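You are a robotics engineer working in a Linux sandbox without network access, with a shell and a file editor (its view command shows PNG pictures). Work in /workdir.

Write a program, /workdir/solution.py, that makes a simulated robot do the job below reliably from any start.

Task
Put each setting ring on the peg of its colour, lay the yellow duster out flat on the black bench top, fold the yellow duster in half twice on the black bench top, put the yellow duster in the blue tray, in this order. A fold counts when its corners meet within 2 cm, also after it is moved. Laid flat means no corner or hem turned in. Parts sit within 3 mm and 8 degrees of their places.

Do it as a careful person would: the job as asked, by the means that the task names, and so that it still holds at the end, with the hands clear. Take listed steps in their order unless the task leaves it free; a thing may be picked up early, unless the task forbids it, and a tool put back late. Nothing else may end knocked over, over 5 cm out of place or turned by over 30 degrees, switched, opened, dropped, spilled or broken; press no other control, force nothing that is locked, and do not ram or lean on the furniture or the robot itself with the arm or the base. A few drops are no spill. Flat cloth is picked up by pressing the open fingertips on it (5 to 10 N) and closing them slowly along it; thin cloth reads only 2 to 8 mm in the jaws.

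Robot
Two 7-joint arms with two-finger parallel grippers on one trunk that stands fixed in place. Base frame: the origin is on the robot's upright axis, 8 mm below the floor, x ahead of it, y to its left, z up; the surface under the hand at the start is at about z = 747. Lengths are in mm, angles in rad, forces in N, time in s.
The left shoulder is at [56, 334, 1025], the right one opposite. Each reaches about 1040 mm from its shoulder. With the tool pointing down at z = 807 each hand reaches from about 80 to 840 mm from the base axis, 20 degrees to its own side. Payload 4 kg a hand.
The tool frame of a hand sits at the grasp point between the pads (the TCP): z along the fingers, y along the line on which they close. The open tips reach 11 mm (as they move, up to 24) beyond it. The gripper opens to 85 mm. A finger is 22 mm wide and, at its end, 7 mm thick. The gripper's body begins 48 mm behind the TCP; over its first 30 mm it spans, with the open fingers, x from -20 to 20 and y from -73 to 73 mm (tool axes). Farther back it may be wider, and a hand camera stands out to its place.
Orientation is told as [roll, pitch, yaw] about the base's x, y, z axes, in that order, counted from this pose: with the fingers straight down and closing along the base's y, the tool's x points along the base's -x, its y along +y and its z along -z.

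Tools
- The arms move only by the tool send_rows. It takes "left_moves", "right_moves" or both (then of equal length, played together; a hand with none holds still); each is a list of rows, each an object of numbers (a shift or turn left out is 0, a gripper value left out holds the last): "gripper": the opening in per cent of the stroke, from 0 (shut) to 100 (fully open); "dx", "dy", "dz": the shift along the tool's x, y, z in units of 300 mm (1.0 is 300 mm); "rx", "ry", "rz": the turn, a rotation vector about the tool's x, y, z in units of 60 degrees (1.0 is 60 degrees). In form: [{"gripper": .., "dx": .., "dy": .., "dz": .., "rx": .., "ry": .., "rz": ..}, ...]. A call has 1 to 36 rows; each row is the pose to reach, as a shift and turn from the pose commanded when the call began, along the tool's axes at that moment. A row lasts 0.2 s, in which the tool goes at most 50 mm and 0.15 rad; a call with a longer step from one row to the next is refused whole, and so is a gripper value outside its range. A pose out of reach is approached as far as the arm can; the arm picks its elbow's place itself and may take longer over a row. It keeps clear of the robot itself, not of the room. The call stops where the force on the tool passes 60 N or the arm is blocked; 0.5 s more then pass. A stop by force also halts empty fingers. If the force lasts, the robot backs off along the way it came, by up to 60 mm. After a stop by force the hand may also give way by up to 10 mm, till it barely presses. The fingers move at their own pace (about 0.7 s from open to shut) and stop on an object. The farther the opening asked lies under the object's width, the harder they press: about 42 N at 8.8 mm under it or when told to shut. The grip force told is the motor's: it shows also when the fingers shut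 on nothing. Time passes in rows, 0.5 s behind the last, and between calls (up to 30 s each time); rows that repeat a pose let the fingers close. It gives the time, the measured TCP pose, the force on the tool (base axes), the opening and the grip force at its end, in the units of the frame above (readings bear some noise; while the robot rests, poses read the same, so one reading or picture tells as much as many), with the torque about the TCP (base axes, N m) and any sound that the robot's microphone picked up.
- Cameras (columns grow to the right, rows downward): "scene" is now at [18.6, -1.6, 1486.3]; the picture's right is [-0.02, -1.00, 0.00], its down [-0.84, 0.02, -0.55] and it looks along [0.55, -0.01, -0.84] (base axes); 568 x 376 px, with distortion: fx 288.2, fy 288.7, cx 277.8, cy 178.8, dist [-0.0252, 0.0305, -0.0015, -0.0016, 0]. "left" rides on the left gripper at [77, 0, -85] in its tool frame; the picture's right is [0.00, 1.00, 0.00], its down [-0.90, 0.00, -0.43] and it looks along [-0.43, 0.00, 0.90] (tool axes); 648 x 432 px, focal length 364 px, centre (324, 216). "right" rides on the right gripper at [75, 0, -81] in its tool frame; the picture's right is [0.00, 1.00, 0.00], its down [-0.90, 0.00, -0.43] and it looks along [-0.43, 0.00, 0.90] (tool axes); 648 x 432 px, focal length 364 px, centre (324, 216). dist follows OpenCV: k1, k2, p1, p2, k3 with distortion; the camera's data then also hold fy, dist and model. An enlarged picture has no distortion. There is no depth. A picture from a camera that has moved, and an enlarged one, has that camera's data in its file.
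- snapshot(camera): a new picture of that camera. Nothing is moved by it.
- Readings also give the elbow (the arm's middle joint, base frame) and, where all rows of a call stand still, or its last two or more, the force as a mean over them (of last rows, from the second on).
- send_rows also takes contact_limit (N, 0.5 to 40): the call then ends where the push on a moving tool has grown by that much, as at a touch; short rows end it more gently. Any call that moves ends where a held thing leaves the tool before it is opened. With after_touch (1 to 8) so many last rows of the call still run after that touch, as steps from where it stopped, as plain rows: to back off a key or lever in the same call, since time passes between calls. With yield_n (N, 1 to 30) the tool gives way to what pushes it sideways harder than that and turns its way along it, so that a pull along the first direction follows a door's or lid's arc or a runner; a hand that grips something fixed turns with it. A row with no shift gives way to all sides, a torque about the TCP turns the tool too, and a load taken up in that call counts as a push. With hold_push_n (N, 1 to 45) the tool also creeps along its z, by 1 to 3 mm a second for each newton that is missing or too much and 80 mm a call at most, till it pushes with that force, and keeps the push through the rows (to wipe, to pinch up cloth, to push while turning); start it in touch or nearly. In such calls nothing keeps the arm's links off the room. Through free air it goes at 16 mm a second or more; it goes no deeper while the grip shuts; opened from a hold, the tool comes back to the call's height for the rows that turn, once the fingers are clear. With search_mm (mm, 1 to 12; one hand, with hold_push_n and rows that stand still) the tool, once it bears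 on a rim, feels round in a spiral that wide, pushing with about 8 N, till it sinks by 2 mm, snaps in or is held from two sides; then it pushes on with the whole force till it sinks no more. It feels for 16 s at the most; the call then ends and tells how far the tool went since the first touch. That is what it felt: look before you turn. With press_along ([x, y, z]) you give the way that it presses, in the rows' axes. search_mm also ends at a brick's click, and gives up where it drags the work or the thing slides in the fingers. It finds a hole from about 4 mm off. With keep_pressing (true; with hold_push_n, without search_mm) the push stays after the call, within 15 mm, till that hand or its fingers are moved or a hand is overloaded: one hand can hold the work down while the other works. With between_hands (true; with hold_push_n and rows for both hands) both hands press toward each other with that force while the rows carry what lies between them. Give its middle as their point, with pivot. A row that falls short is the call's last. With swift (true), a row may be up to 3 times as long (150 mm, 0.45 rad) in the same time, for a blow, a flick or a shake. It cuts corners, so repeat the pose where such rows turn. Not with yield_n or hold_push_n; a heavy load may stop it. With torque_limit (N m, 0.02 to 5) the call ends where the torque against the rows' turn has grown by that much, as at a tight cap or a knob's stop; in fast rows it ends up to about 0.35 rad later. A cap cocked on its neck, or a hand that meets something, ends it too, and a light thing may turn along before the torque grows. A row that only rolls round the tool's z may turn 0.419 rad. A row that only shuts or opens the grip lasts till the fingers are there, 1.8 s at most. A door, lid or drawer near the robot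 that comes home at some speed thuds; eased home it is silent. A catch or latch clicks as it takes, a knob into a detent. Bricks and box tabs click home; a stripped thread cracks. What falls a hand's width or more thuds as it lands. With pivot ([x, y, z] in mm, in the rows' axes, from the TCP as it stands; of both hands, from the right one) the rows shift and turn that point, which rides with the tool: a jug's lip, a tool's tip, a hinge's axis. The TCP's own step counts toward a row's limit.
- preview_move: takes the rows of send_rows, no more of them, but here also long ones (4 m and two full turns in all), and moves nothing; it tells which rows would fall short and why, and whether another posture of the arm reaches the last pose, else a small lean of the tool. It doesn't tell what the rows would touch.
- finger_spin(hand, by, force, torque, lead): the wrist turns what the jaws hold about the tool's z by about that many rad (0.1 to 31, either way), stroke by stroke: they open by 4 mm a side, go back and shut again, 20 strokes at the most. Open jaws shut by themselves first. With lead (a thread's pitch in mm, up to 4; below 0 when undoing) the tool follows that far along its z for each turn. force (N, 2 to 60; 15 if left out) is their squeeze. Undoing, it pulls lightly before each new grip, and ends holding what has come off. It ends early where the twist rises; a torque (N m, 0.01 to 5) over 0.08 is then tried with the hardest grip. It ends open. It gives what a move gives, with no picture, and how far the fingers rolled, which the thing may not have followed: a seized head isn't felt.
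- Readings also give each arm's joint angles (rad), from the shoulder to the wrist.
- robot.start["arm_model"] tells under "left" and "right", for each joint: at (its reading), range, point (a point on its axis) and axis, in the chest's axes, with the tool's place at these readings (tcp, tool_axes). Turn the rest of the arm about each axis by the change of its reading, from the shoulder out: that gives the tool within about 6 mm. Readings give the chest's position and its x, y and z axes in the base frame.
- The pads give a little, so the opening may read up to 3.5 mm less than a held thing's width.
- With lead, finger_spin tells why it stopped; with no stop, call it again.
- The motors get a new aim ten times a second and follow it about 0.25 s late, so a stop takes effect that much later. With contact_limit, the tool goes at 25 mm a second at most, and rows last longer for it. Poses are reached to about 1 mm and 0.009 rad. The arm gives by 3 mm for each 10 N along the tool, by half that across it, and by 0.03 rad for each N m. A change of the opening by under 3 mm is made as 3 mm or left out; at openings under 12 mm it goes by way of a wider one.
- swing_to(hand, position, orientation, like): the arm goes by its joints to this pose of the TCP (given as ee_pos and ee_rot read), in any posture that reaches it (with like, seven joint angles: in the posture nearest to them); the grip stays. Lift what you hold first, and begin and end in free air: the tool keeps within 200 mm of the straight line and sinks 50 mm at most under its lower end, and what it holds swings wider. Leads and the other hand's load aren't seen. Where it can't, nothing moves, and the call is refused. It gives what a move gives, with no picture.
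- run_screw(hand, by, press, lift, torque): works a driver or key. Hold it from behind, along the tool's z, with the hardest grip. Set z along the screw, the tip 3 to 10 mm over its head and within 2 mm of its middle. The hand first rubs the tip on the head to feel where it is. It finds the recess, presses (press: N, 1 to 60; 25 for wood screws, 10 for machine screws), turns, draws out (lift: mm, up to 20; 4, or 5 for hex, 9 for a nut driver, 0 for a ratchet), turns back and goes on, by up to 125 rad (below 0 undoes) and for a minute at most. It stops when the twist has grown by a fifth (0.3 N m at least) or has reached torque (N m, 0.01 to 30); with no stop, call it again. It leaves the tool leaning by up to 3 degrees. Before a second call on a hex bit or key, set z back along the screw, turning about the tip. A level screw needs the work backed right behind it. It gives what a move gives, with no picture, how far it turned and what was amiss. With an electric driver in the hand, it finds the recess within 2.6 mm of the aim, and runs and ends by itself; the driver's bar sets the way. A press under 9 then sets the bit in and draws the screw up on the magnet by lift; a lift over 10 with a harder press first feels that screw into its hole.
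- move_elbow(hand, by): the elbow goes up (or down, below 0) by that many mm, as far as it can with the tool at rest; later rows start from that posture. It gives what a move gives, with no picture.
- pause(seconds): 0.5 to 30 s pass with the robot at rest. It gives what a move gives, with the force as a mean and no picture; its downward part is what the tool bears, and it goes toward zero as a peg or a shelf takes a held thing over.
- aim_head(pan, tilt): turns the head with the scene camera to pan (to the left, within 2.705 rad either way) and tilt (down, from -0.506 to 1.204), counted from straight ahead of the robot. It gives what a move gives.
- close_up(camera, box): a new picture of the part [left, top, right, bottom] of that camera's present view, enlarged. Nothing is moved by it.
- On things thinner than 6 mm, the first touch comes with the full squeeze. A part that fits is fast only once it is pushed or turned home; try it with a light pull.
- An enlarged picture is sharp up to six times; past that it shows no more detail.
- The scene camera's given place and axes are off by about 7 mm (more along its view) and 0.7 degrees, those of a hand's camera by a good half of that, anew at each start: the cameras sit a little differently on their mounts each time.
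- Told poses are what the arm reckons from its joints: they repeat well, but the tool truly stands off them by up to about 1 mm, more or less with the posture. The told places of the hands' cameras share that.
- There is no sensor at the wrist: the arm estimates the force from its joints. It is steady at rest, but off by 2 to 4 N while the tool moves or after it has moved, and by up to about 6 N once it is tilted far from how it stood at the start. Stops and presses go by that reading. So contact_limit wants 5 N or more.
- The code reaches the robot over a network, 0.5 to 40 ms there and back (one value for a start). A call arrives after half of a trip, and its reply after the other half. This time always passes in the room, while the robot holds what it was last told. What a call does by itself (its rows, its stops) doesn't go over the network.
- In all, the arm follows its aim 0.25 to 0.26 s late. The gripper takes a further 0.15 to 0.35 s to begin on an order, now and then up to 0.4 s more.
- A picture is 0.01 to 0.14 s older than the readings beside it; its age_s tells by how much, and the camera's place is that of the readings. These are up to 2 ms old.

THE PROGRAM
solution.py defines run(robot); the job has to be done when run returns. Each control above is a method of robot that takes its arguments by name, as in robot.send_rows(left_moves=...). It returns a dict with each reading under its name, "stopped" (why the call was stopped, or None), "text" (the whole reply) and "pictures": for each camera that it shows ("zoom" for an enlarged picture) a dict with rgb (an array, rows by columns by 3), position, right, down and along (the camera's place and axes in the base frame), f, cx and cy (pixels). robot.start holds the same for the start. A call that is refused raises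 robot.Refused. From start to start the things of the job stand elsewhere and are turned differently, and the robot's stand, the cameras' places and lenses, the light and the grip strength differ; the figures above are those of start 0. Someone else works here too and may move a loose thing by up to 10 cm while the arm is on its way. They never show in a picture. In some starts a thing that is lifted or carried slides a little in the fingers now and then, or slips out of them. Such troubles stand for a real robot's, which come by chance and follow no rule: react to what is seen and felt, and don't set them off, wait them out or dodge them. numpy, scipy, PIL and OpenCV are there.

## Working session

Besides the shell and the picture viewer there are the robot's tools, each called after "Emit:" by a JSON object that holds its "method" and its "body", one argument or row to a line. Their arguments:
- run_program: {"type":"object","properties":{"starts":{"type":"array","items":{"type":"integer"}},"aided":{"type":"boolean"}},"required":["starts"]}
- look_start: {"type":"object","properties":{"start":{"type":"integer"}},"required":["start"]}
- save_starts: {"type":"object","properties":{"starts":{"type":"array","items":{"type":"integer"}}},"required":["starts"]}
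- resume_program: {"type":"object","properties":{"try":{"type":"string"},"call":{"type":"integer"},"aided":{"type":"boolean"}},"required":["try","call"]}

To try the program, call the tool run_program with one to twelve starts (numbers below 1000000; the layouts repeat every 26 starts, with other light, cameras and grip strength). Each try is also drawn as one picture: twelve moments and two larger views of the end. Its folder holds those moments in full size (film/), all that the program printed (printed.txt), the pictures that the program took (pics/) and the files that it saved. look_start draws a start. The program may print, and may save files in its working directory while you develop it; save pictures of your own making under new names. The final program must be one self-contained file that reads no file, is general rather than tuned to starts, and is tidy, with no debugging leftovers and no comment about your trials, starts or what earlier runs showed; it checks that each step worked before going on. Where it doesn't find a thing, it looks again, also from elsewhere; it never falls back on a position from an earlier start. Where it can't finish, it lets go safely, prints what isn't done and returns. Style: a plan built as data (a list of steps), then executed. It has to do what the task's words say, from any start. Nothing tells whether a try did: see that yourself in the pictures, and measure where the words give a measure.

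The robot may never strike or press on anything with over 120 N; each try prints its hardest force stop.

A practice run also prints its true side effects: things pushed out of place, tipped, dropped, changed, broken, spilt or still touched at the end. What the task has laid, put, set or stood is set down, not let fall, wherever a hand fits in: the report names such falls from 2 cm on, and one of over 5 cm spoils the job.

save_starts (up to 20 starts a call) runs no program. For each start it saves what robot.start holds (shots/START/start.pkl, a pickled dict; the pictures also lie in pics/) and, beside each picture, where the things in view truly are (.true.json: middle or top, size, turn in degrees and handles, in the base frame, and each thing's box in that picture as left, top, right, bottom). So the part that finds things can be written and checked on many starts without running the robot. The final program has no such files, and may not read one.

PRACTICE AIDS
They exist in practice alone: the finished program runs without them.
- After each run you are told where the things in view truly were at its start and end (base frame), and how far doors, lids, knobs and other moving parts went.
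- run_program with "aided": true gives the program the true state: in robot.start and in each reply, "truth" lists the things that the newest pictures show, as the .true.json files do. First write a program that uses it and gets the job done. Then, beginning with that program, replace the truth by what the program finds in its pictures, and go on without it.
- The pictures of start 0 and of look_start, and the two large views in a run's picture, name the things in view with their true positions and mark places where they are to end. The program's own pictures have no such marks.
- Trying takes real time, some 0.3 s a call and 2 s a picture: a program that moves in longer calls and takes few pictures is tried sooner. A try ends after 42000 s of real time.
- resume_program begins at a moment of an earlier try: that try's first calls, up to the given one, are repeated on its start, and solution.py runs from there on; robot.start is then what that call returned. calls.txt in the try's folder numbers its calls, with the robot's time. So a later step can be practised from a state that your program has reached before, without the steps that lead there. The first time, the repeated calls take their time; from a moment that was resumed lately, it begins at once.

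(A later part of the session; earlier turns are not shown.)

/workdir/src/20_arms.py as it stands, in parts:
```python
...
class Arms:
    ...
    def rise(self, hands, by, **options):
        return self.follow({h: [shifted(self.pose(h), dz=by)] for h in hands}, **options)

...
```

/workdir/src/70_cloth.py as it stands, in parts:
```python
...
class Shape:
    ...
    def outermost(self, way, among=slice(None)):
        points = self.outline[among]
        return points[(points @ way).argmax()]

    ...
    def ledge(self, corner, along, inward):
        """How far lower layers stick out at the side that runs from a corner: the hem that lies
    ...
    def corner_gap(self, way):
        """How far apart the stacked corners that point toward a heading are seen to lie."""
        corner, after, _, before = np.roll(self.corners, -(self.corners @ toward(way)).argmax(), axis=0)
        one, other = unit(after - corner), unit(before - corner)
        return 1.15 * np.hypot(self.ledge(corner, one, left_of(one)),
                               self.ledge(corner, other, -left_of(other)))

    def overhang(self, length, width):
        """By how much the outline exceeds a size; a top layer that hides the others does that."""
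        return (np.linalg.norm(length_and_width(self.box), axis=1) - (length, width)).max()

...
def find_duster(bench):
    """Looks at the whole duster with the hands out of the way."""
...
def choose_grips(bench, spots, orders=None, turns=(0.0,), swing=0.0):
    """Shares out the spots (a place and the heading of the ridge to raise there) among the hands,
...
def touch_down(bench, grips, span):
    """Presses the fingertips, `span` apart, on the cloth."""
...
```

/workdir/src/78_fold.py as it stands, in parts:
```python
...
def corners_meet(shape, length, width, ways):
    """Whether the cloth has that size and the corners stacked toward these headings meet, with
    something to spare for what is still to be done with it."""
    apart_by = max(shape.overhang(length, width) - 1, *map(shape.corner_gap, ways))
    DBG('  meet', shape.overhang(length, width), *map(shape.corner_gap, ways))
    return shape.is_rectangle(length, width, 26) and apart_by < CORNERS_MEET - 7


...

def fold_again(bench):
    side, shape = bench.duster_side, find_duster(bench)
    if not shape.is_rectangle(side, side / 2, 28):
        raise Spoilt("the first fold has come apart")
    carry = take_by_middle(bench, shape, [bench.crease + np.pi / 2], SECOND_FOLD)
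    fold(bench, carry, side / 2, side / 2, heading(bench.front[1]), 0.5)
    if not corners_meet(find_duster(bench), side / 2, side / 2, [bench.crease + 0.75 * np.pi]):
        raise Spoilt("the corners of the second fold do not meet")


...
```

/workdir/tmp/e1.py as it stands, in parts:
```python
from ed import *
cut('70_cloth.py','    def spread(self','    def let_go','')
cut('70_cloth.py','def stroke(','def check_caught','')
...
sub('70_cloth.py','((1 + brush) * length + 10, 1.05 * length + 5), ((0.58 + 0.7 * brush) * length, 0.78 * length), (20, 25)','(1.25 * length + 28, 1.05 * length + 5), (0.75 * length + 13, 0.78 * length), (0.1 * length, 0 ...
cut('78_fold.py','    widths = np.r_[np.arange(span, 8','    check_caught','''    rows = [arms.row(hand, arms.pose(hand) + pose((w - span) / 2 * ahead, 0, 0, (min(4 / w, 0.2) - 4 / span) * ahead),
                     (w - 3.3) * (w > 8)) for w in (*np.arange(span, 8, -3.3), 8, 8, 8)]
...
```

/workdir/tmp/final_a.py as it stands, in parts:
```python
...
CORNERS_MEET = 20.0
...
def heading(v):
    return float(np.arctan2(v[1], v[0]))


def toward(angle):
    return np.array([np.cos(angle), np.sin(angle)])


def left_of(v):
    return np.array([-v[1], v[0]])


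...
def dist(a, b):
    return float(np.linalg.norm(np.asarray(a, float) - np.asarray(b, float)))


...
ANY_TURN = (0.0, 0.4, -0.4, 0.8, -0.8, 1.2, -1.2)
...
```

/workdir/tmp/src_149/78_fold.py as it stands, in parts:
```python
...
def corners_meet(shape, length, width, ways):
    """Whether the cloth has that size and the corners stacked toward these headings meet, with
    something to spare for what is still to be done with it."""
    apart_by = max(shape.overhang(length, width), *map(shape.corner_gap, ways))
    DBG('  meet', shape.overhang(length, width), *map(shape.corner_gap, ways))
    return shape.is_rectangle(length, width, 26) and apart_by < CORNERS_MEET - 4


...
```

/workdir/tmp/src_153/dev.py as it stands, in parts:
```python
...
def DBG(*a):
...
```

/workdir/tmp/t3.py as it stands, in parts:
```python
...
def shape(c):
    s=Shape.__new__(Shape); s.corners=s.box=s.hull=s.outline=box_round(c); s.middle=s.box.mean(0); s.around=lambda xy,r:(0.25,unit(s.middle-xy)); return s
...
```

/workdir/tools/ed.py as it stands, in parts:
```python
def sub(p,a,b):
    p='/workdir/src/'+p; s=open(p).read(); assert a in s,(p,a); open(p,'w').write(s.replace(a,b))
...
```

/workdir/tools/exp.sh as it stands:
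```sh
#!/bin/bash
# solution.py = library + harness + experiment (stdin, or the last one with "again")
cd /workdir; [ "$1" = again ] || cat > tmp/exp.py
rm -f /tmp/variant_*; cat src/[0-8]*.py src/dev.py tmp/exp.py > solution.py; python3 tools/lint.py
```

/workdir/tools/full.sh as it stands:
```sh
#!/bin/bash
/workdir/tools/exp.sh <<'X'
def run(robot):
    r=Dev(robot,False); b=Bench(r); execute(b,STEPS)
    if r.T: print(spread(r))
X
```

```bash
cd /workdir && export PYTHONPATH=$PYTHONPATH:tools && python3 - <<'E'
from ed import *
sub('70_cloth.py','''        """How far apart the stacked corners that point toward a heading are seen to lie."""
''','''        """How far apart the stacked corners that point toward a heading are seen to lie, by the
        ledges beside them and by the tips that stand out of the outline."""
''')
sub('70_cloth.py','''        return 1.15 * np.hypot(self.ledge(corner, one, left_of(one)),
                               self.ledge(corner, other, -left_of(other)))
''','''        ledges = self.ledge(corner, one, left_of(one)), self.ledge(corner, other, -left_of(other))
        tips = [self.outermost(toward(heading(-one - other) + turn)) for turn in (-0.45, 0.45)]
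        DBG('  gap', 1.15 * np.hypot(*ledges), dist(*tips))
        return max(1.15 * np.hypot(*ledges), dist(*tips))
''')
sub('78_fold.py','max(shape.overhang(length, width) - 1, *map','max(shape.overhang(length, width) + 2, *map')
sub('78_fold.py','apart_by < CORNERS_MEET - 7','apart_by < CORNERS_MEET - 4')
sub('78_fold.py','''def fold_again(bench):
''','''def pat_open_corner(bench, shape, way):
    """Pats down the stacked corners that point toward a heading, for the uppermost may curl."""
    spot = shape.outermost(toward(way)) - 17 * toward(way), way + np.pi / 2
    grips = choose_grips(bench, [spot], turns=ANY_TURN)
    with contextlib.suppress(Setback):
        touch_down(bench, grips, 0)
        bench.arms.rise(grips, 18)


def fold_again(bench):
''')
sub('78_fold.py','''    if not corners_meet(find_duster(bench), side / 2, side / 2, [bench.crease + 0.75 * np.pi]):
''','''    pat_open_corner(bench, find_duster(bench), bench.crease + 0.75 * np.pi)
    if not corners_meet(find_duster(bench), side / 2, side / 2, [bench.crease + 0.75 * np.pi]):
''')
E
grep -n "def rest" -B1 -A8 src/50_bench.py; grep -n "def go" -A32 src/50_bench.py; grep -n "def strays_in" -A200 src/60_rings.py
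```

```text
72-
73:    def rest(self):
74-        """Takes both hands out of the way, with the elbows up and the wrists unwound."""
75-        away = {h: REST[h] for h in HANDS if dist(self.arms.position(h), REST[h][:3]) > 20}
76-        if away:
77-            try:
78-                self.go(away)
79-            except Setback:
80-                self.disentangle(away)
81-        for hand in HANDS:
65:    def go(self, targets, height=CLEAR_HEIGHT, **options):
66-        """Takes hands to poses by way of a height that clears what stands on the bench."""
67-        def raised(p):
68-            return shifted(p, dz=max(0.0, self.level(height) - p[2]))
69-
70-        self.arms.follow({h: [raised(self.arms.pose(h)), raised(p), p]
71-                          for h, p in targets.items()}, **options)
72-
73-    def rest(self):
74-        """Takes both hands out of the way, with the elbows up and the wrists unwound."""
75-        away = {h: REST[h] for h in HANDS if dist(self.arms.position(h), REST[h][:3]) > 20}
76-        if away:
77-            try:
78-                self.go(away)
79-            except Setback:
80-                self.disentangle(away)
81-        for hand in HANDS:
82-            if np.abs(np.array(self.arms.state[hand + "_joint angles"])[[2, 4, 6]]).max() > 0.9:
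83-                self.unwind(hand)
84-
85-    def disentangle(self, targets):
86-        """Takes arms that are in each other's way back one by one, feeling their way at first."""
87-        for hand in sorted(targets, key=lambda h: self.arms.position(h)[1] * SHOULDER[h][1]):
88-            with contextlib.suppress(Setback):
89-                self.arms.move(hand, 0.7 * self.arms.pose(hand) + 0.3 * targets[hand], contact_limit=15)
90-            self.unwind(hand)
91-
92-    def unwind(self, hand):
93-        self.arms.call("swing_to", hand=hand, position=REST[hand][:3].tolist(),
94-                       orientation=[0, 0, float(np.pi)], like=REST_JOINTS[hand])
95-
96-    def look_down(self, hand, xy, distance, spin=0.0):
97-        """Points a hand's camera at a place, from as nearly the wanted side as the arm can."""
231:def strays_in(bench, plan, colour):
232-    """The middles and outlines of whatever is colourless or of the ring's colour, has about its
233-    size and is no known thing."""
234-    def covered(*levels):
235-        return plan.inside(hull_of([plan.view.lifted(xy, bench.z + height, plan.z)
236-                                    for outline, height in levels for xy in outline]))
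237-
238-    def peg_levels(c):
239-        peg = bench.pegs[c]
240-        ring = [(circle(peg.xy, bench.radii[c] + 3), BLOCK_HEIGHT + RING_HEIGHT)] * (c in bench.seated)
241-        return (circle(peg.xy, peg.radius + 2), BLOCK_HEIGHT), (circle(peg.xy, 8), STAND_HEIGHT), *ring
242-
243-    radius, block = bench.radii[colour], covered((bench.outlines["stand"], BLOCK_HEIGHT))
244-    odd = pale(plan) | (block & plan.seen & (plan.saturation < 0.17))
245-    if colour != "white":
246-        odd |= plan.coloured(colour) & ~covered(*peg_levels(colour))
247-    known = np.any([covered(*peg_levels(c)) for c in {"white", *bench.seated}], axis=0)
248-    known |= plan.behind_fingers() | (bench.room("stand")(plan.grid) < 12)
249-    unknown = plan.shaped(plan.shaped(odd & ~known, cv2.MORPH_OPEN, 2), cv2.MORPH_CLOSE, 8)
250-    for patch in plan.patches(plan.shaped(unknown, cv2.MORPH_OPEN, 7), 180):
251-        box = box_round(plan.grid[patch])
252-        if 1.4 * radius < np.linalg.norm(length_and_width(box)[0]) < 2 * radius + 14:
253-            votes = np.float32(plan.inside(hull_of(plan.grid[patch]))) * 2 - ~known
254-            fit = cv2.filter2D(votes, -1, np.float32(plan.disc(2 * radius)))
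255-            yield plan.grid[fit >= fit.max() - 4 * radius * plan.scale ** 2].mean(axis=0), box
256-
257-
258-def tip_ring_over(bench, xy, axis, radius):
259-    """Takes a ring that stands on its rim, tilts it past its balance and lets it settle.
260-    Returns whether there was one."""
261-    def merit(poses):
262-        reach = min(ease(hand, shifted(p, dz=up)) for p in poses for up in (0, CLEAR_HEIGHT))
263-        return min(reach, 40) - abs(poses[0][3] - easy_yaw(hand, xy))
264-
265-    def leant(yaw, lean):
266-        tilt = lean * toward(axis)
267-        return tip_pose(xy - 10 * tilt, bench.z + 6, wound(hand, xy, yaw), tilt)
268-
269-    arms, hand = bench.arms, bench.ring_hand
270-    take, put = max(([leant(yaw, lean) for lean in leans] for yaw in (axis, axis + np.pi)
271-                     for leans in ((-0.4, 0.4), (0, 0.7), (0, -0.7))), key=merit)
272-    bench.go({hand: shifted(take, dz=45)}, opening=2 * radius + 26)
273-    arms.move(hand, take, step=4, contact_limit=6)
274-    arms.grip([hand], 2 * radius + 3, 4, 4)
275-    if arms.width(hand) < RING_HEIGHT / 2:
276-        return False
277-    arms.move(hand, shifted(take, dz=14), shifted(put, dz=14))
278-    arms.move(hand, put, step=4, contact_limit=6)
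279-    arms.grip([hand], 2 * radius + 16)
280-    arms.rise([hand], 45, step=20)
281-    return True
282-
283-
284-def rescue_ring(bench, colour, xy):
285-    """Stands a ring that lies on the stand, leans on it or lies on its side back on the bench.
286-    Returns whether there was one."""
287-    arms, hand, radius = bench.arms, bench.ring_hand, bench.radii[colour]
288-    arms.grip([hand], STROKE)
289-    sightings = []
290-    for spin in (1.5, -1.5, 0.0):
291-        plan = Plan(bench.look_down(hand, xy, 220, spin), xy, 50, bench.z + 24, 3)
292-        sightings += [stray for stray in strays_in(bench, plan, colour) if dist(stray[0], xy) < 25][:1]
293-    if len(sightings) < 2:
294-        return False
295-    xy = np.median([middle for middle, _ in sightings], axis=0)
296-    (length, width), off_stand = length_and_width(sightings[-1][1]), gap([bench.outlines["stand"]], xy)
297-    DBG('stray', xy, np.linalg.norm([length, width], axis=1), off_stand, *[s[0] for s in sightings])
298-    if off_stand > radius + 15:
299-        upright = np.linalg.norm(width) < 0.8 * np.linalg.norm(length)
300-        return upright and tip_ring_over(bench, xy, heading(width), radius)
301-    reach_round(bench, xy, bench.z + BLOCK_HEIGHT * (off_stand < 3), radius)
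302-    bench.put_back = partial(set_ring_down, bench)
303-    arms.grip([hand], 2 * radius + 3, 12, 12)
304-    caught = arms.squeezes(hand)
305-    arms.rise([hand], STAND_HEIGHT, step=10)
306-    set_ring_down(bench)
307-    return caught
308-
309-
310-def regain_ring(bench, colour):
311-    """Finds a ring that has been lost sight of: on its peg, or else ready to be taken again."""
312-    bench.seated.discard(colour)
313-    view = follow_stand(bench)
314-    stand = bench.outlines["stand"]
315-    on_stand = [xy for xy, _ in strays_in(bench, Plan(view, stand.mean(axis=0), 150, bench.z + 24, 2), colour)
316-                if gap([stand], xy) < bench.radii[colour] and dist(xy, bench.pegs[colour].xy) > 8]
317-    rescued = any(rescue_ring(bench, colour, xy) for xy in on_stand)
318-    if not rescued and sits_on_peg(bench, view, colour) and feel_on_peg(bench, colour):
319-        return bench.seated.add(colour)
320-    with contextlib.suppress(Setback):
321-        return find_rings(bench, [colour])
322-    if look_at_peg(bench, colour) and feel_on_peg(bench, colour):
323-        return bench.seated.add(colour)
324-    for view, xy in bench.search(near=stand.mean(axis=0)):
325-        strays = strays_in(bench, Plan(view, xy, 200, bench.z + RING_HEIGHT, 1.6), colour)
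326-        if any(rescue_ring(bench, colour, middle) for middle, _ in itertools.islice(strays, 3)):
327-            break
328-        bench.rest()
329-    return find_rings(bench, [colour])
330-
331-
332-def put_ring(bench, colour):
333-    if colour not in bench.rings:
334-        regain_ring(bench, colour)
335-    if colour in bench.seated:
336-        return
337-    arms, hand, top = bench.arms, bench.ring_hand, bench.z + RING_HEIGHT
338-    ring, hold = hover_over_ring(bench, colour)
339-    DBG(colour, ring, hold)
340-    round_it = ring_pose(ring.xy, bench.z, hold.take_yaw, hold.lean)
341-    arms.move(hand, shifted(round_it, dz=20), round_it, step=5, contact_limit=8)
342-    if arms.position(hand)[2] > round_it[2] + 3:
343-        raise Setback(f"the fingers met something beside the {colour} ring")
344-    bench.put_back = partial(set_ring_down, bench)
345-    arms.grip([hand], 2 * ring.radius + 3, 2 * ring.radius - 10, 2 * ring.radius - 10)
346-    held = rim_near(Plan(bench.eyes.whole(hand), ring.xy, 40, top, 5), ring.xy, ring.radius, 3.0)
347-    DBG('width', arms.width(hand), held.xy - ring.xy, held.radius - ring.radius, held.support)
348-    if abs(arms.width(hand) + 1.5 - 2 * ring.radius) > 4 or held.support < 0.5:
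349-        raise Setback(f"the {colour} ring is not in the fingers")
350-    offset = arms.axes(hand).T @ ([*held.xy, top] - arms.position(hand))
351-    slide_on(bench, line_up(bench, colour, held, hold, offset))
352-    arms.grip([hand], 2 * ring.radius + 10)
353-    bench.put_back = None
354-    arms.rise([hand], 45, step=20)
355-    if not sits_on_peg(bench, bench.eyes.whole(hand), colour):
356-        raise Setback(f"the {colour} ring is not seen on its peg")
357-    bench.seated.add(colour)
358-
359-
360-def check_rings(bench):
361-    """Makes sure that every ring is still on its peg, and puts back any that is not."""
362-    bench.rest()
363-    view = follow_stand(bench)
364-    for colour in COLOURS:
365-        if not (sits_on_peg(bench, view, colour) or look_at_peg(bench, colour)):
366-            put_ring(bench, colour)
367-    bench.rest()
```

```bash
cd /workdir && ls runs/161_start197 | head -20; sed -n '/^def run(robot):/,$p' runs/161_start197/solution.py 2>/dev/null | tail -22 | cut -c1-220; sed -n 55,70p runs/159_start197/calls.txt | cut -c1-120; grep -n "def feel_on_peg" -B14 -A16 src/60_rings.py; cat runs/161_start197/printed.txt | head -20
```

```text
calls.txt
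film
film.png
log.txt
pics
printed.txt
shapes.pkl
solution.py
v024.png
def layers(r,way):
    C=A(r.T['yellow duster']['own_corners']); D=C-C.mean(0); return np.round(np.c_[D[:,:2]@toward(way),D[:,:2]@left_of(toward(way)),D[:,2]]).astype(int).tolist()
def snap(b,cam,name=''):
    v=b.eyes.whole(cam); cv2.imwrite(f'w{DEV.n:03d}{name}.png',np.uint8(np.clip(v.rgb,0,255))[:,:,::-1])
def side_cam(b,hand,xy,frm,d=200):
    # a low sideways look with a hand camera from heading frm
    seat,sight=b.eyes.seat(hand); p=pose(xy,b.z,wound(hand,xy,frm+np.pi),0.75*toward(frm)); p[:3]-=axes_of(p)@(seat+d*sight); p[2]=max(p[2],b.level(25)); b.go({hand:p},opening=85); b.eyes.whole(hand)
def zoom(b,cam,xy,half,h=10): SHOW(b.eyes.close(cam,xy,b.z+h,half))
def variant():
    import os
    for k in range(100):
        try: os.close(os.open(f'/tmp/variant_{k}',os.O_CREAT|os.O_EXCL)); return k
        except FileExistsError: pass
def run(robot):
    r=Dev(robot,False); r.start=dict(r.start,pictures={}); b=Bench(r)
    for c in ('scene',*HANDS): b.eyes.whole(c)
    b.arms.rise(['left'],60); get_ready(b); b.z=747.0; b.arms.grip(['left'],0)
    try: find_stand(b)
    except Setback as e:
        print(e); b.ring_hand='left'; b.note_pegs({'white': Round(A([741.1, 229.5]),17.1,1), 'blue': Round(A([715.6, 186.6]),18.8,1), 'green': Round(A([687.5, 139.5]),19.6,1), 'red': Round(A([656.6,  88.2]),22.7,1)})
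    b.radii.update(white=12.8,blue=14.8)
    execute(b,[STEPS[3],Step('rings',partial(find_rings,colours=('green','red'))),*STEPS[6:8]])
55 94.3 s send_rows
56 94.3 s snapshot
57 96.5 s send_rows
58 98.2 s send_rows
59 98.2 s snapshot
60 101.4 s send_rows
61 101.4 s snapshot
62 102.7 s send_rows
63 106.2 s send_rows
64 107.8 s send_rows
65 111.0 s send_rows
66 111.0 s snapshot
67 114.6 s send_rows
68 114.6 s close_up
69 114.9 s close_up
70 115.2 s close_up
190-    peg, radius = bench.pegs[colour], bench.radii[colour]
191-    plan = Plan(view, peg.xy, 40, bench.z + BLOCK_HEIGHT + RING_HEIGHT, 4)
192-    least = 0.45 if colour == "white" and is_shaded(bench, view, peg) else 0.72
193-    rims = (rim_near(plan, xy, radius, 2.5) for xy in (peg.xy, *circle(peg.xy, 4)[::2]))
194-    return any(rim.support > least and dist(rim.xy, peg.xy) < 7 and abs(rim.radius - radius) < 1.2
195-               for rim in rims)
196-
197-
198-def look_at_peg(bench, colour):
199-    """Whether the ring is on its peg, as seen from up to three sides."""
200-    return any(sits_on_peg(bench, bench.look_down(bench.ring_hand, bench.pegs[colour].xy, 200, spin), colour)
201-               for spin in (0.0, 1.5, -1.5))
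202-
203-
204:def feel_on_peg(bench, colour):
205-    """Whether the fingers, closed round the peg, meet a ring of the right size there."""
206-    arms, hand, radius = bench.arms, bench.ring_hand, bench.radii[colour]
207-    reached = reach_round(bench, bench.pegs[colour].xy, bench.z + BLOCK_HEIGHT, radius)
208-    if reached:
209-        arms.grip([hand], 2 * radius + 3, 2 * radius - 8, 2 * radius - 8)
210-    there = reached and abs(arms.width(hand) + 1.5 - 2 * radius) < 3
211-    arms.grip([hand], 2 * radius + 16)
212-    arms.rise([hand], 45, step=20)
213-    return there
214-
215-
216-def reach_round(bench, xy, foot, radius):
217-    """Lowers the open fingers round a place, to the level `foot`. Returns whether they got there."""
218-    arms, hand = bench.arms, bench.ring_hand
219-    pegs = [circle(peg.xy, bench.radii[c] if c in bench.seated else 5) for c, peg in bench.pegs.items()]
220-    spot = (xy, foot, pegs if foot > bench.z else bench.others())
# 122 Could not put the blue ring on its peg this time: stopped in row 14 (left hand): the held thing left the tool; the commanded pose is now the measured one
All steps are done.
```

```bash
cd /workdir && tail -9 runs/161_start197/solution.py | tools/exp.sh
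```

```text
(no output)
```

Emit:
{"method": "resume_program", "body": {
  "try": "159_start197",
  "call": 65,
  "aided": true
}}

```text
start 197: the program ran to its end; ended at 1226 s after 696 calls; force stops 0; side effects: gc ring blue on the floor; picture: runs/170_start197/film.png
truly, at the start (base frame, mm): wooden peg stand middle [697.0, 156.0, 766.0], turned -121.0 degrees; white-banded setting ring middle [588.0, 272.0, 754.0], turned -135.0 degrees; blue-banded setting ring middle [775.0, 367.0, 754.0], turned 157.0 degrees; green-banded setting ring middle [689.0, 320.0, 754.0], turned -107.0 degrees; red-banded setting ring middle [486.0, 267.0, 754.0], turned 147.0 degrees; yellow duster middle [761.0, -96.0, 769.0], its own corners [[685.0, -15.0, 748.0], [666.0, -175.0, 748.0], [821.0, -80.0, 779.0], [776.0, 17.0, 748.0]], 20% lying open; black bench top top [712.0, -90.0, 747.0], turned -94.0 degrees; tray top [717.0, -410.0, 751.0], turned -88.0 degrees; blue tray middle [717.0, -410.0, 759.0], turned -88.0 degrees
truly, at the end (base frame, mm): wooden peg stand middle [698.0, 157.0, 766.0], turned -121.0 degrees; white-banded setting ring middle [742.0, 230.0, 772.0], turned -46.0 degrees; blue-banded setting ring middle [-73.0, 482.0, 14.0], turned 177.0 degrees; green-banded setting ring middle [689.0, 320.0, 754.0], turned -107.0 degrees; red-banded setting ring middle [486.0, 267.0, 754.0], turned 147.0 degrees; yellow duster middle [761.0, -96.0, 769.0], its own corners [[685.0, -15.0, 748.0], [666.0, -175.0, 748.0], [821.0, -80.0, 779.0], [776.0, 17.0, 748.0]], 20% lying open; black bench top top [712.0, -90.0, 747.0], turned -94.0 degrees; tray top [717.0, -410.0, 751.0], turned -88.0 degrees; brass thumb nut middle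 [520.0, 698.0, 755.0], turned -94.0 degrees
# 193 Could not put the blue ring on its peg this time: no loose blue ring was found
# 277 Could not put the blue ring on its peg this time: no loose blue ring was found
# 361 Could not put the blue ring on its peg this time: no loose blue ring was found
# 445 Could not put the blue ring on its peg this time: no loose blue ring was found
# 529 Could not put the blue ring on its peg this time: no loose blue ring was found
# 613 Could not put the blue ring on its peg this time: no loose blue ring was found
# 696 Could not put the blue ring on its peg this time: no loose blue ring was found
Not done: put the blue ring on its peg
```

```bash
cd /workdir && grep -n "" runs/170_start197/log.txt | sed -n '1,150p' | grep -v "snapshot\|close_up" | sed -E 's/ e-?[0-9]+ j[-0-9.]+//g' | cut -c1-150 | awk 'NR<6 || /STEP|stray|SETBACK/ || (/w[0-9]/ && !/w8[45]/ && !/w0\./)' | head -50; ls runs/170_start197/pics | grep png | head -50 | tr '\n' ' '
```

```text
4:>> 4 send_ 2 1s t112.1 | l [694.5, 159.8, 988.3] y165 F[2.7, 0.0, -1.6] w85.2
5:>> 5 swing 0 2s t115.5 | l [329.2, 400.0, 1030.4] y180 F[0.3, 1.1, -0.4] w85.2
6:>> 6 swing 0 1s t116.7 | r [330.1, -399.7, 1030.0] y180 F[3.7, -0.2, -0.7] w0.0
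7:>> 7 aim_h 0 1s t117.7
9:>> 9 send_ 1 1s t119.5 | l [329.7, 399.9, 1030.0] y180 F[0.25, 1.03, -0.72] w0.0
22:#21 STEP find the duster
27:#24 STEP rings
30:#26 STEP put the white ring on its peg
42:#36 stray [724.  224.8] [27.9 18.3] -18.59 [727.4 221.4] [720.6 228.2]
43:>> 37 send_ 8 2s t160.8 | l [721.8, 224.2, 837.9] y-149 F[1.4, 0.3, 0.8] w41.6
44:>> 38 send_ 12 2s t163.7 | l [721.8, 222.7, 793.9] y-149 F[0.1, 0.2, 0.8] w41.6
45:>> 39 send_ 3 1s t165.4 | l [722.0, 223.0, 793.9] y-149 F[0.75, 0.54, 0.34] w28.8
46:>> 40 send_ 4 1s t166.8 | l [722.1, 223.4, 831.7] y-149 F[1.4, 1.0, -0.6] w28.8
47:>> 41 send_ 6 2s t168.5 | l [632.1, 243.5, 819.3] y-149 F[-0.9, 1.5, -0.7] w28.8
48:>> 42 send_ 12 3s t171.6 | l [632.4, 243.4, 775.8] y-149 F[0.1, 1.8, 2.0] w28.8 stopped in row 12 (left hand): the force on the tool changed by as 
49:>> 43 send_ 1 1s t172.8 | l [632.4, 243.4, 775.8] y-149 F[0.15, 1.68, 1.43] w48.8
50:>> 44 send_ 13 2s t175.9 | l [328.9, 398.9, 1029.7] y-180 F[-0.3, 1.7, -2.3] w48.8
57:>> 51 send_ 13 2s t181.0 | l [752.1, 338.7, 1056.5] y-179 F[1.3, 1.0, 0.0] w48.8
59:>> 53 send_ 13 2s t184.7 | l [329.5, 398.9, 1030.5] y-180 F[-0.3, -0.5, -0.7] w48.8
60:>> 54 send_ 7 1s t186.6 | l [498.2, 340.3, 1052.4] y-179 F[0.8, 1.2, -1.0] w48.8
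62:>> 56 send_ 7 1s t188.9 | l [328.6, 400.4, 1029.9] y180 F[0.0, 0.5, -0.2] w48.8
63:>> 57 send_ 15 3s t192.6 | l [710.7, 16.3, 1053.2] y154 F[0.5, 1.1, -0.9] w48.8
65:>> 59 send_ 15 3s t196.6 | l [329.3, 400.1, 1030.4] y-180 F[1.1, 0.5, 0.2] w48.8
66:>> 60 send_ 14 2s t200.1 | l [482.6, -38.5, 1051.6] y139 F[0.9, 0.7, -1.2] w48.8
68:>> 62 send_ 14 3s t203.9 | l [328.3, 399.9, 1030.0] y-180 F[0.0, -0.8, -0.2] w48.8
75:>> 69 send_ 14 2s t217.9 | l [736.5, 232.3, 870.6] y172 F[-0.5, -0.1, 0.1] w48.8
77:>> 71 send_ 13 2s t221.3 | l [730.5, 239.5, 871.6] y-103 F[0.9, -0.7, -0.3] w48.8
79:>> 73 send_ 24 4s t226.7 | l [728.3, 225.4, 872.6] y86 F[-0.1, -0.4, -0.7] w48.8
81:>> 75 send_ 14 2s t230.2 | l [329.4, 399.7, 1028.7] y-180 F[1.1, 1.1, -0.2] w48.8
91:#84 stray [634.9 248.6] [25.7 15.9] 69.94 [634.3 253.3] [634.9 245.8] [635.7 248.6]
92:>> 85 send_ 6 1s t245.2 | l [634.7, 249.0, 822.0] y-173 F[-1.4, -0.8, -0.4] w51.2
93:>> 86 send_ 12 2s t248.1 | l [634.8, 248.3, 776.8] y-173 F[0.0, 0.2, 0.7] w51.2
94:>> 87 send_ 3 2s t250.2 | l [634.8, 248.3, 777.0] y-173 F[1.17, -0.53, 1.56] w25.2
95:>> 88 send_ 6 2s t252.3 | l [626.0, 247.2, 785.9] y-173 F[1.9, -0.8, -2.2] w25.2
96:>> 89 send_ 4 2s t254.0 | l [626.5, 247.8, 774.3] y-173 F[2.2, -0.3, -0.1] w25.2 stopped in row 4 (left hand): the force on the tool changed by as 
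97:>> 90 send_ 1 1s t255.1 | l [626.5, 247.8, 774.3] y-173 F[2.49, -0.4, -0.29] w41.6
98:>> 91 send_ 3 1s t256.2 | l [626.3, 247.7, 819.4] y-173 F[2.4, 1.5, -1.7] w41.6
99:>> 92 send_ 12 2s t259.2 | l [330.6, 398.7, 1031.8] y-180 F[1.3, -0.1, -0.4] w41.6
101:>> 94 send_ 11 2s t262.6 | l [621.3, 247.2, 869.1] y172 F[1.1, 0.6, 1.6] w41.6
103:>> 96 send_ 4 1s t264.2 | l [623.8, 247.9, 804.8] y171 F[-0.4, -1.1, -0.3] w41.6
106:>> 98 send_ 7 1s t266.5 | l [623.7, 248.5, 774.9] y172 F[1.5, 0.6, 0.3] w41.6
107:>> 99 send_ 3 2s t268.2 | l [623.5, 248.5, 774.8] y172 F[1.5, 0.47, 0.19] w25.6
110:>> 101 send_ 7 3s t270.4 | l [718.7, 220.9, 822.3] y-160 F[0.5, 1.0, -1.1] w25.6
113:>> 103 send_ 2 1s t271.5 | l [739.5, 228.9, 823.4] y-160 F[1.2, 0.3, -1.3] w25.6
114:>> 104 send_ 1 1s t272.2 | l [739.7, 227.6, 822.5] y-160 F[0.6, 0.5, -0.2] w25.6
115:>> 105 send_ 1 1s t272.9 | l [739.4, 228.8, 823.3] y-160 F[0.6, 1.4, -1.3] w25.6
116:>> 106 send_ 1 1s t273.6 | l [740.2, 228.7, 822.2] y-160 F[1.6, 0.3, -1.7] w25.6
117:>> 107 send_ 12 3s t276.6 | l [739.5, 229.1, 793.6] y-160 F[0.6, -1.0, -0.1] w25.6
119:>> 108 send_ 1 1s t277.7 | l [739.6, 229.1, 793.7] y-160 F[0.64, -0.92, 0.23] w36.0
120:>> 109 send_ 3 1s t278.8 | l [739.5, 229.4, 838.8] y-160 F[-0.2, -0.9, -1.4] w36.0
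086_scene.png 087_left.png 088_right.png 094_scene.png 096_zoom.png 097_zoom.png 099_left.png 102_left.png 104_left.png 106_left.png 109_left.png 111_scene.png 112_zoom.png 113_zoom.png 114_zoom.png 117_left.png 121_left.png 123_left.png 126_left.png 136_zoom.png 137_zoom.png 138_zoom.png 139_zoom.png 140_zoom.png 141_zoom.png 144_left.png 147_left.png 151_left.png 155_left.png 158_right.png 162_right.png 165_left.png 167_left.png 170_left.png 172_zoom.png 173_zoom.png 176_left.png 179_left.png 181_left.png 191_zoom.png 193_left.png 195_left.png 199_left.png 201_left.png 209_left.png 213_left.png 215_zoom.png 216_zoom.png 217_zoom.png 218_zoom.png 
```

View /workdir/runs/170_start197/film.png

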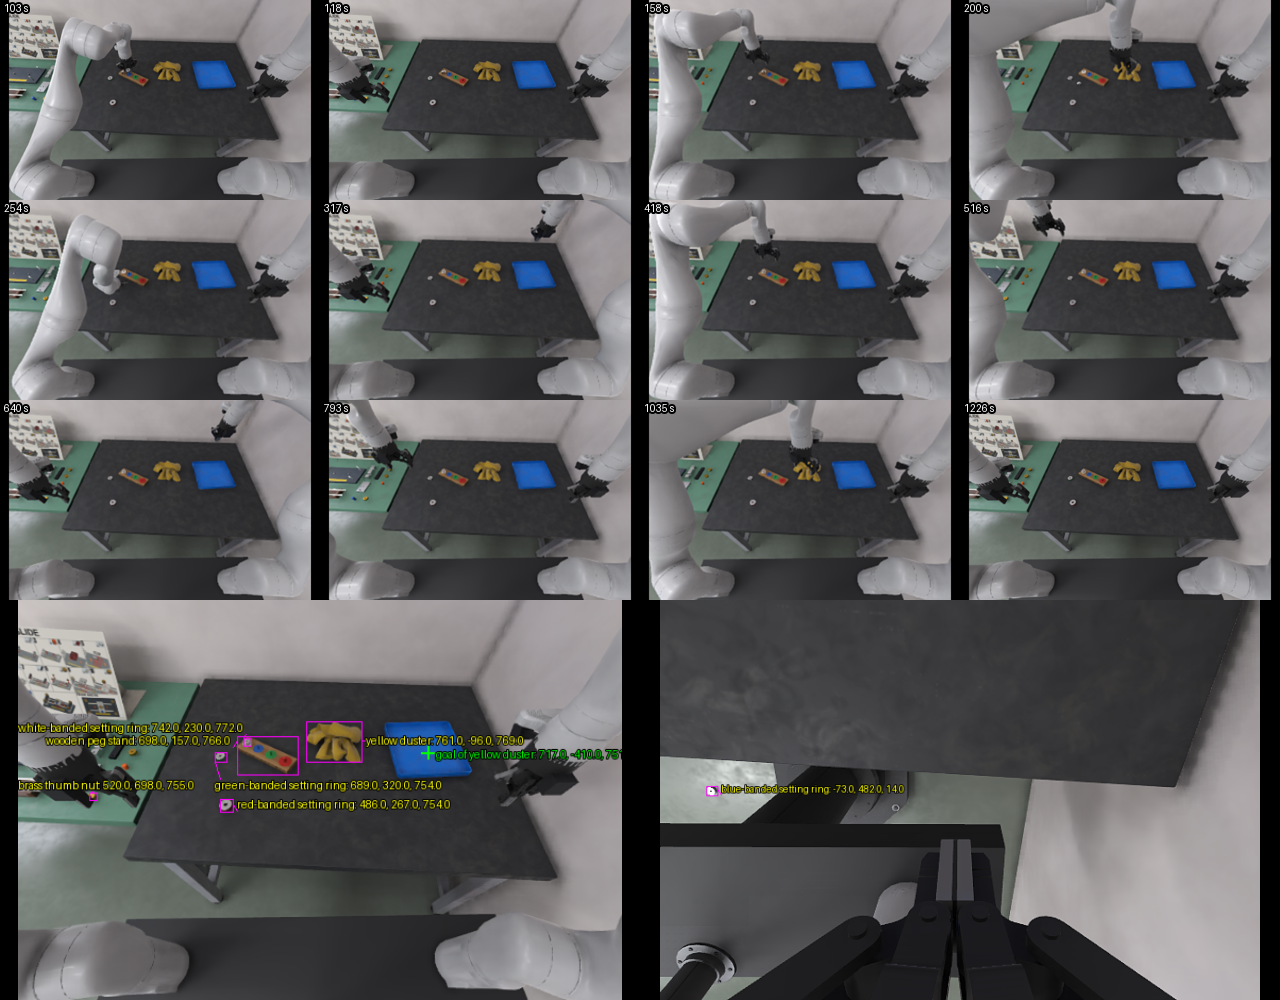

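```bash
cd /workdir && cp -r src tmp/src_171 && tools/full.sh
```

```text
(no output)
```

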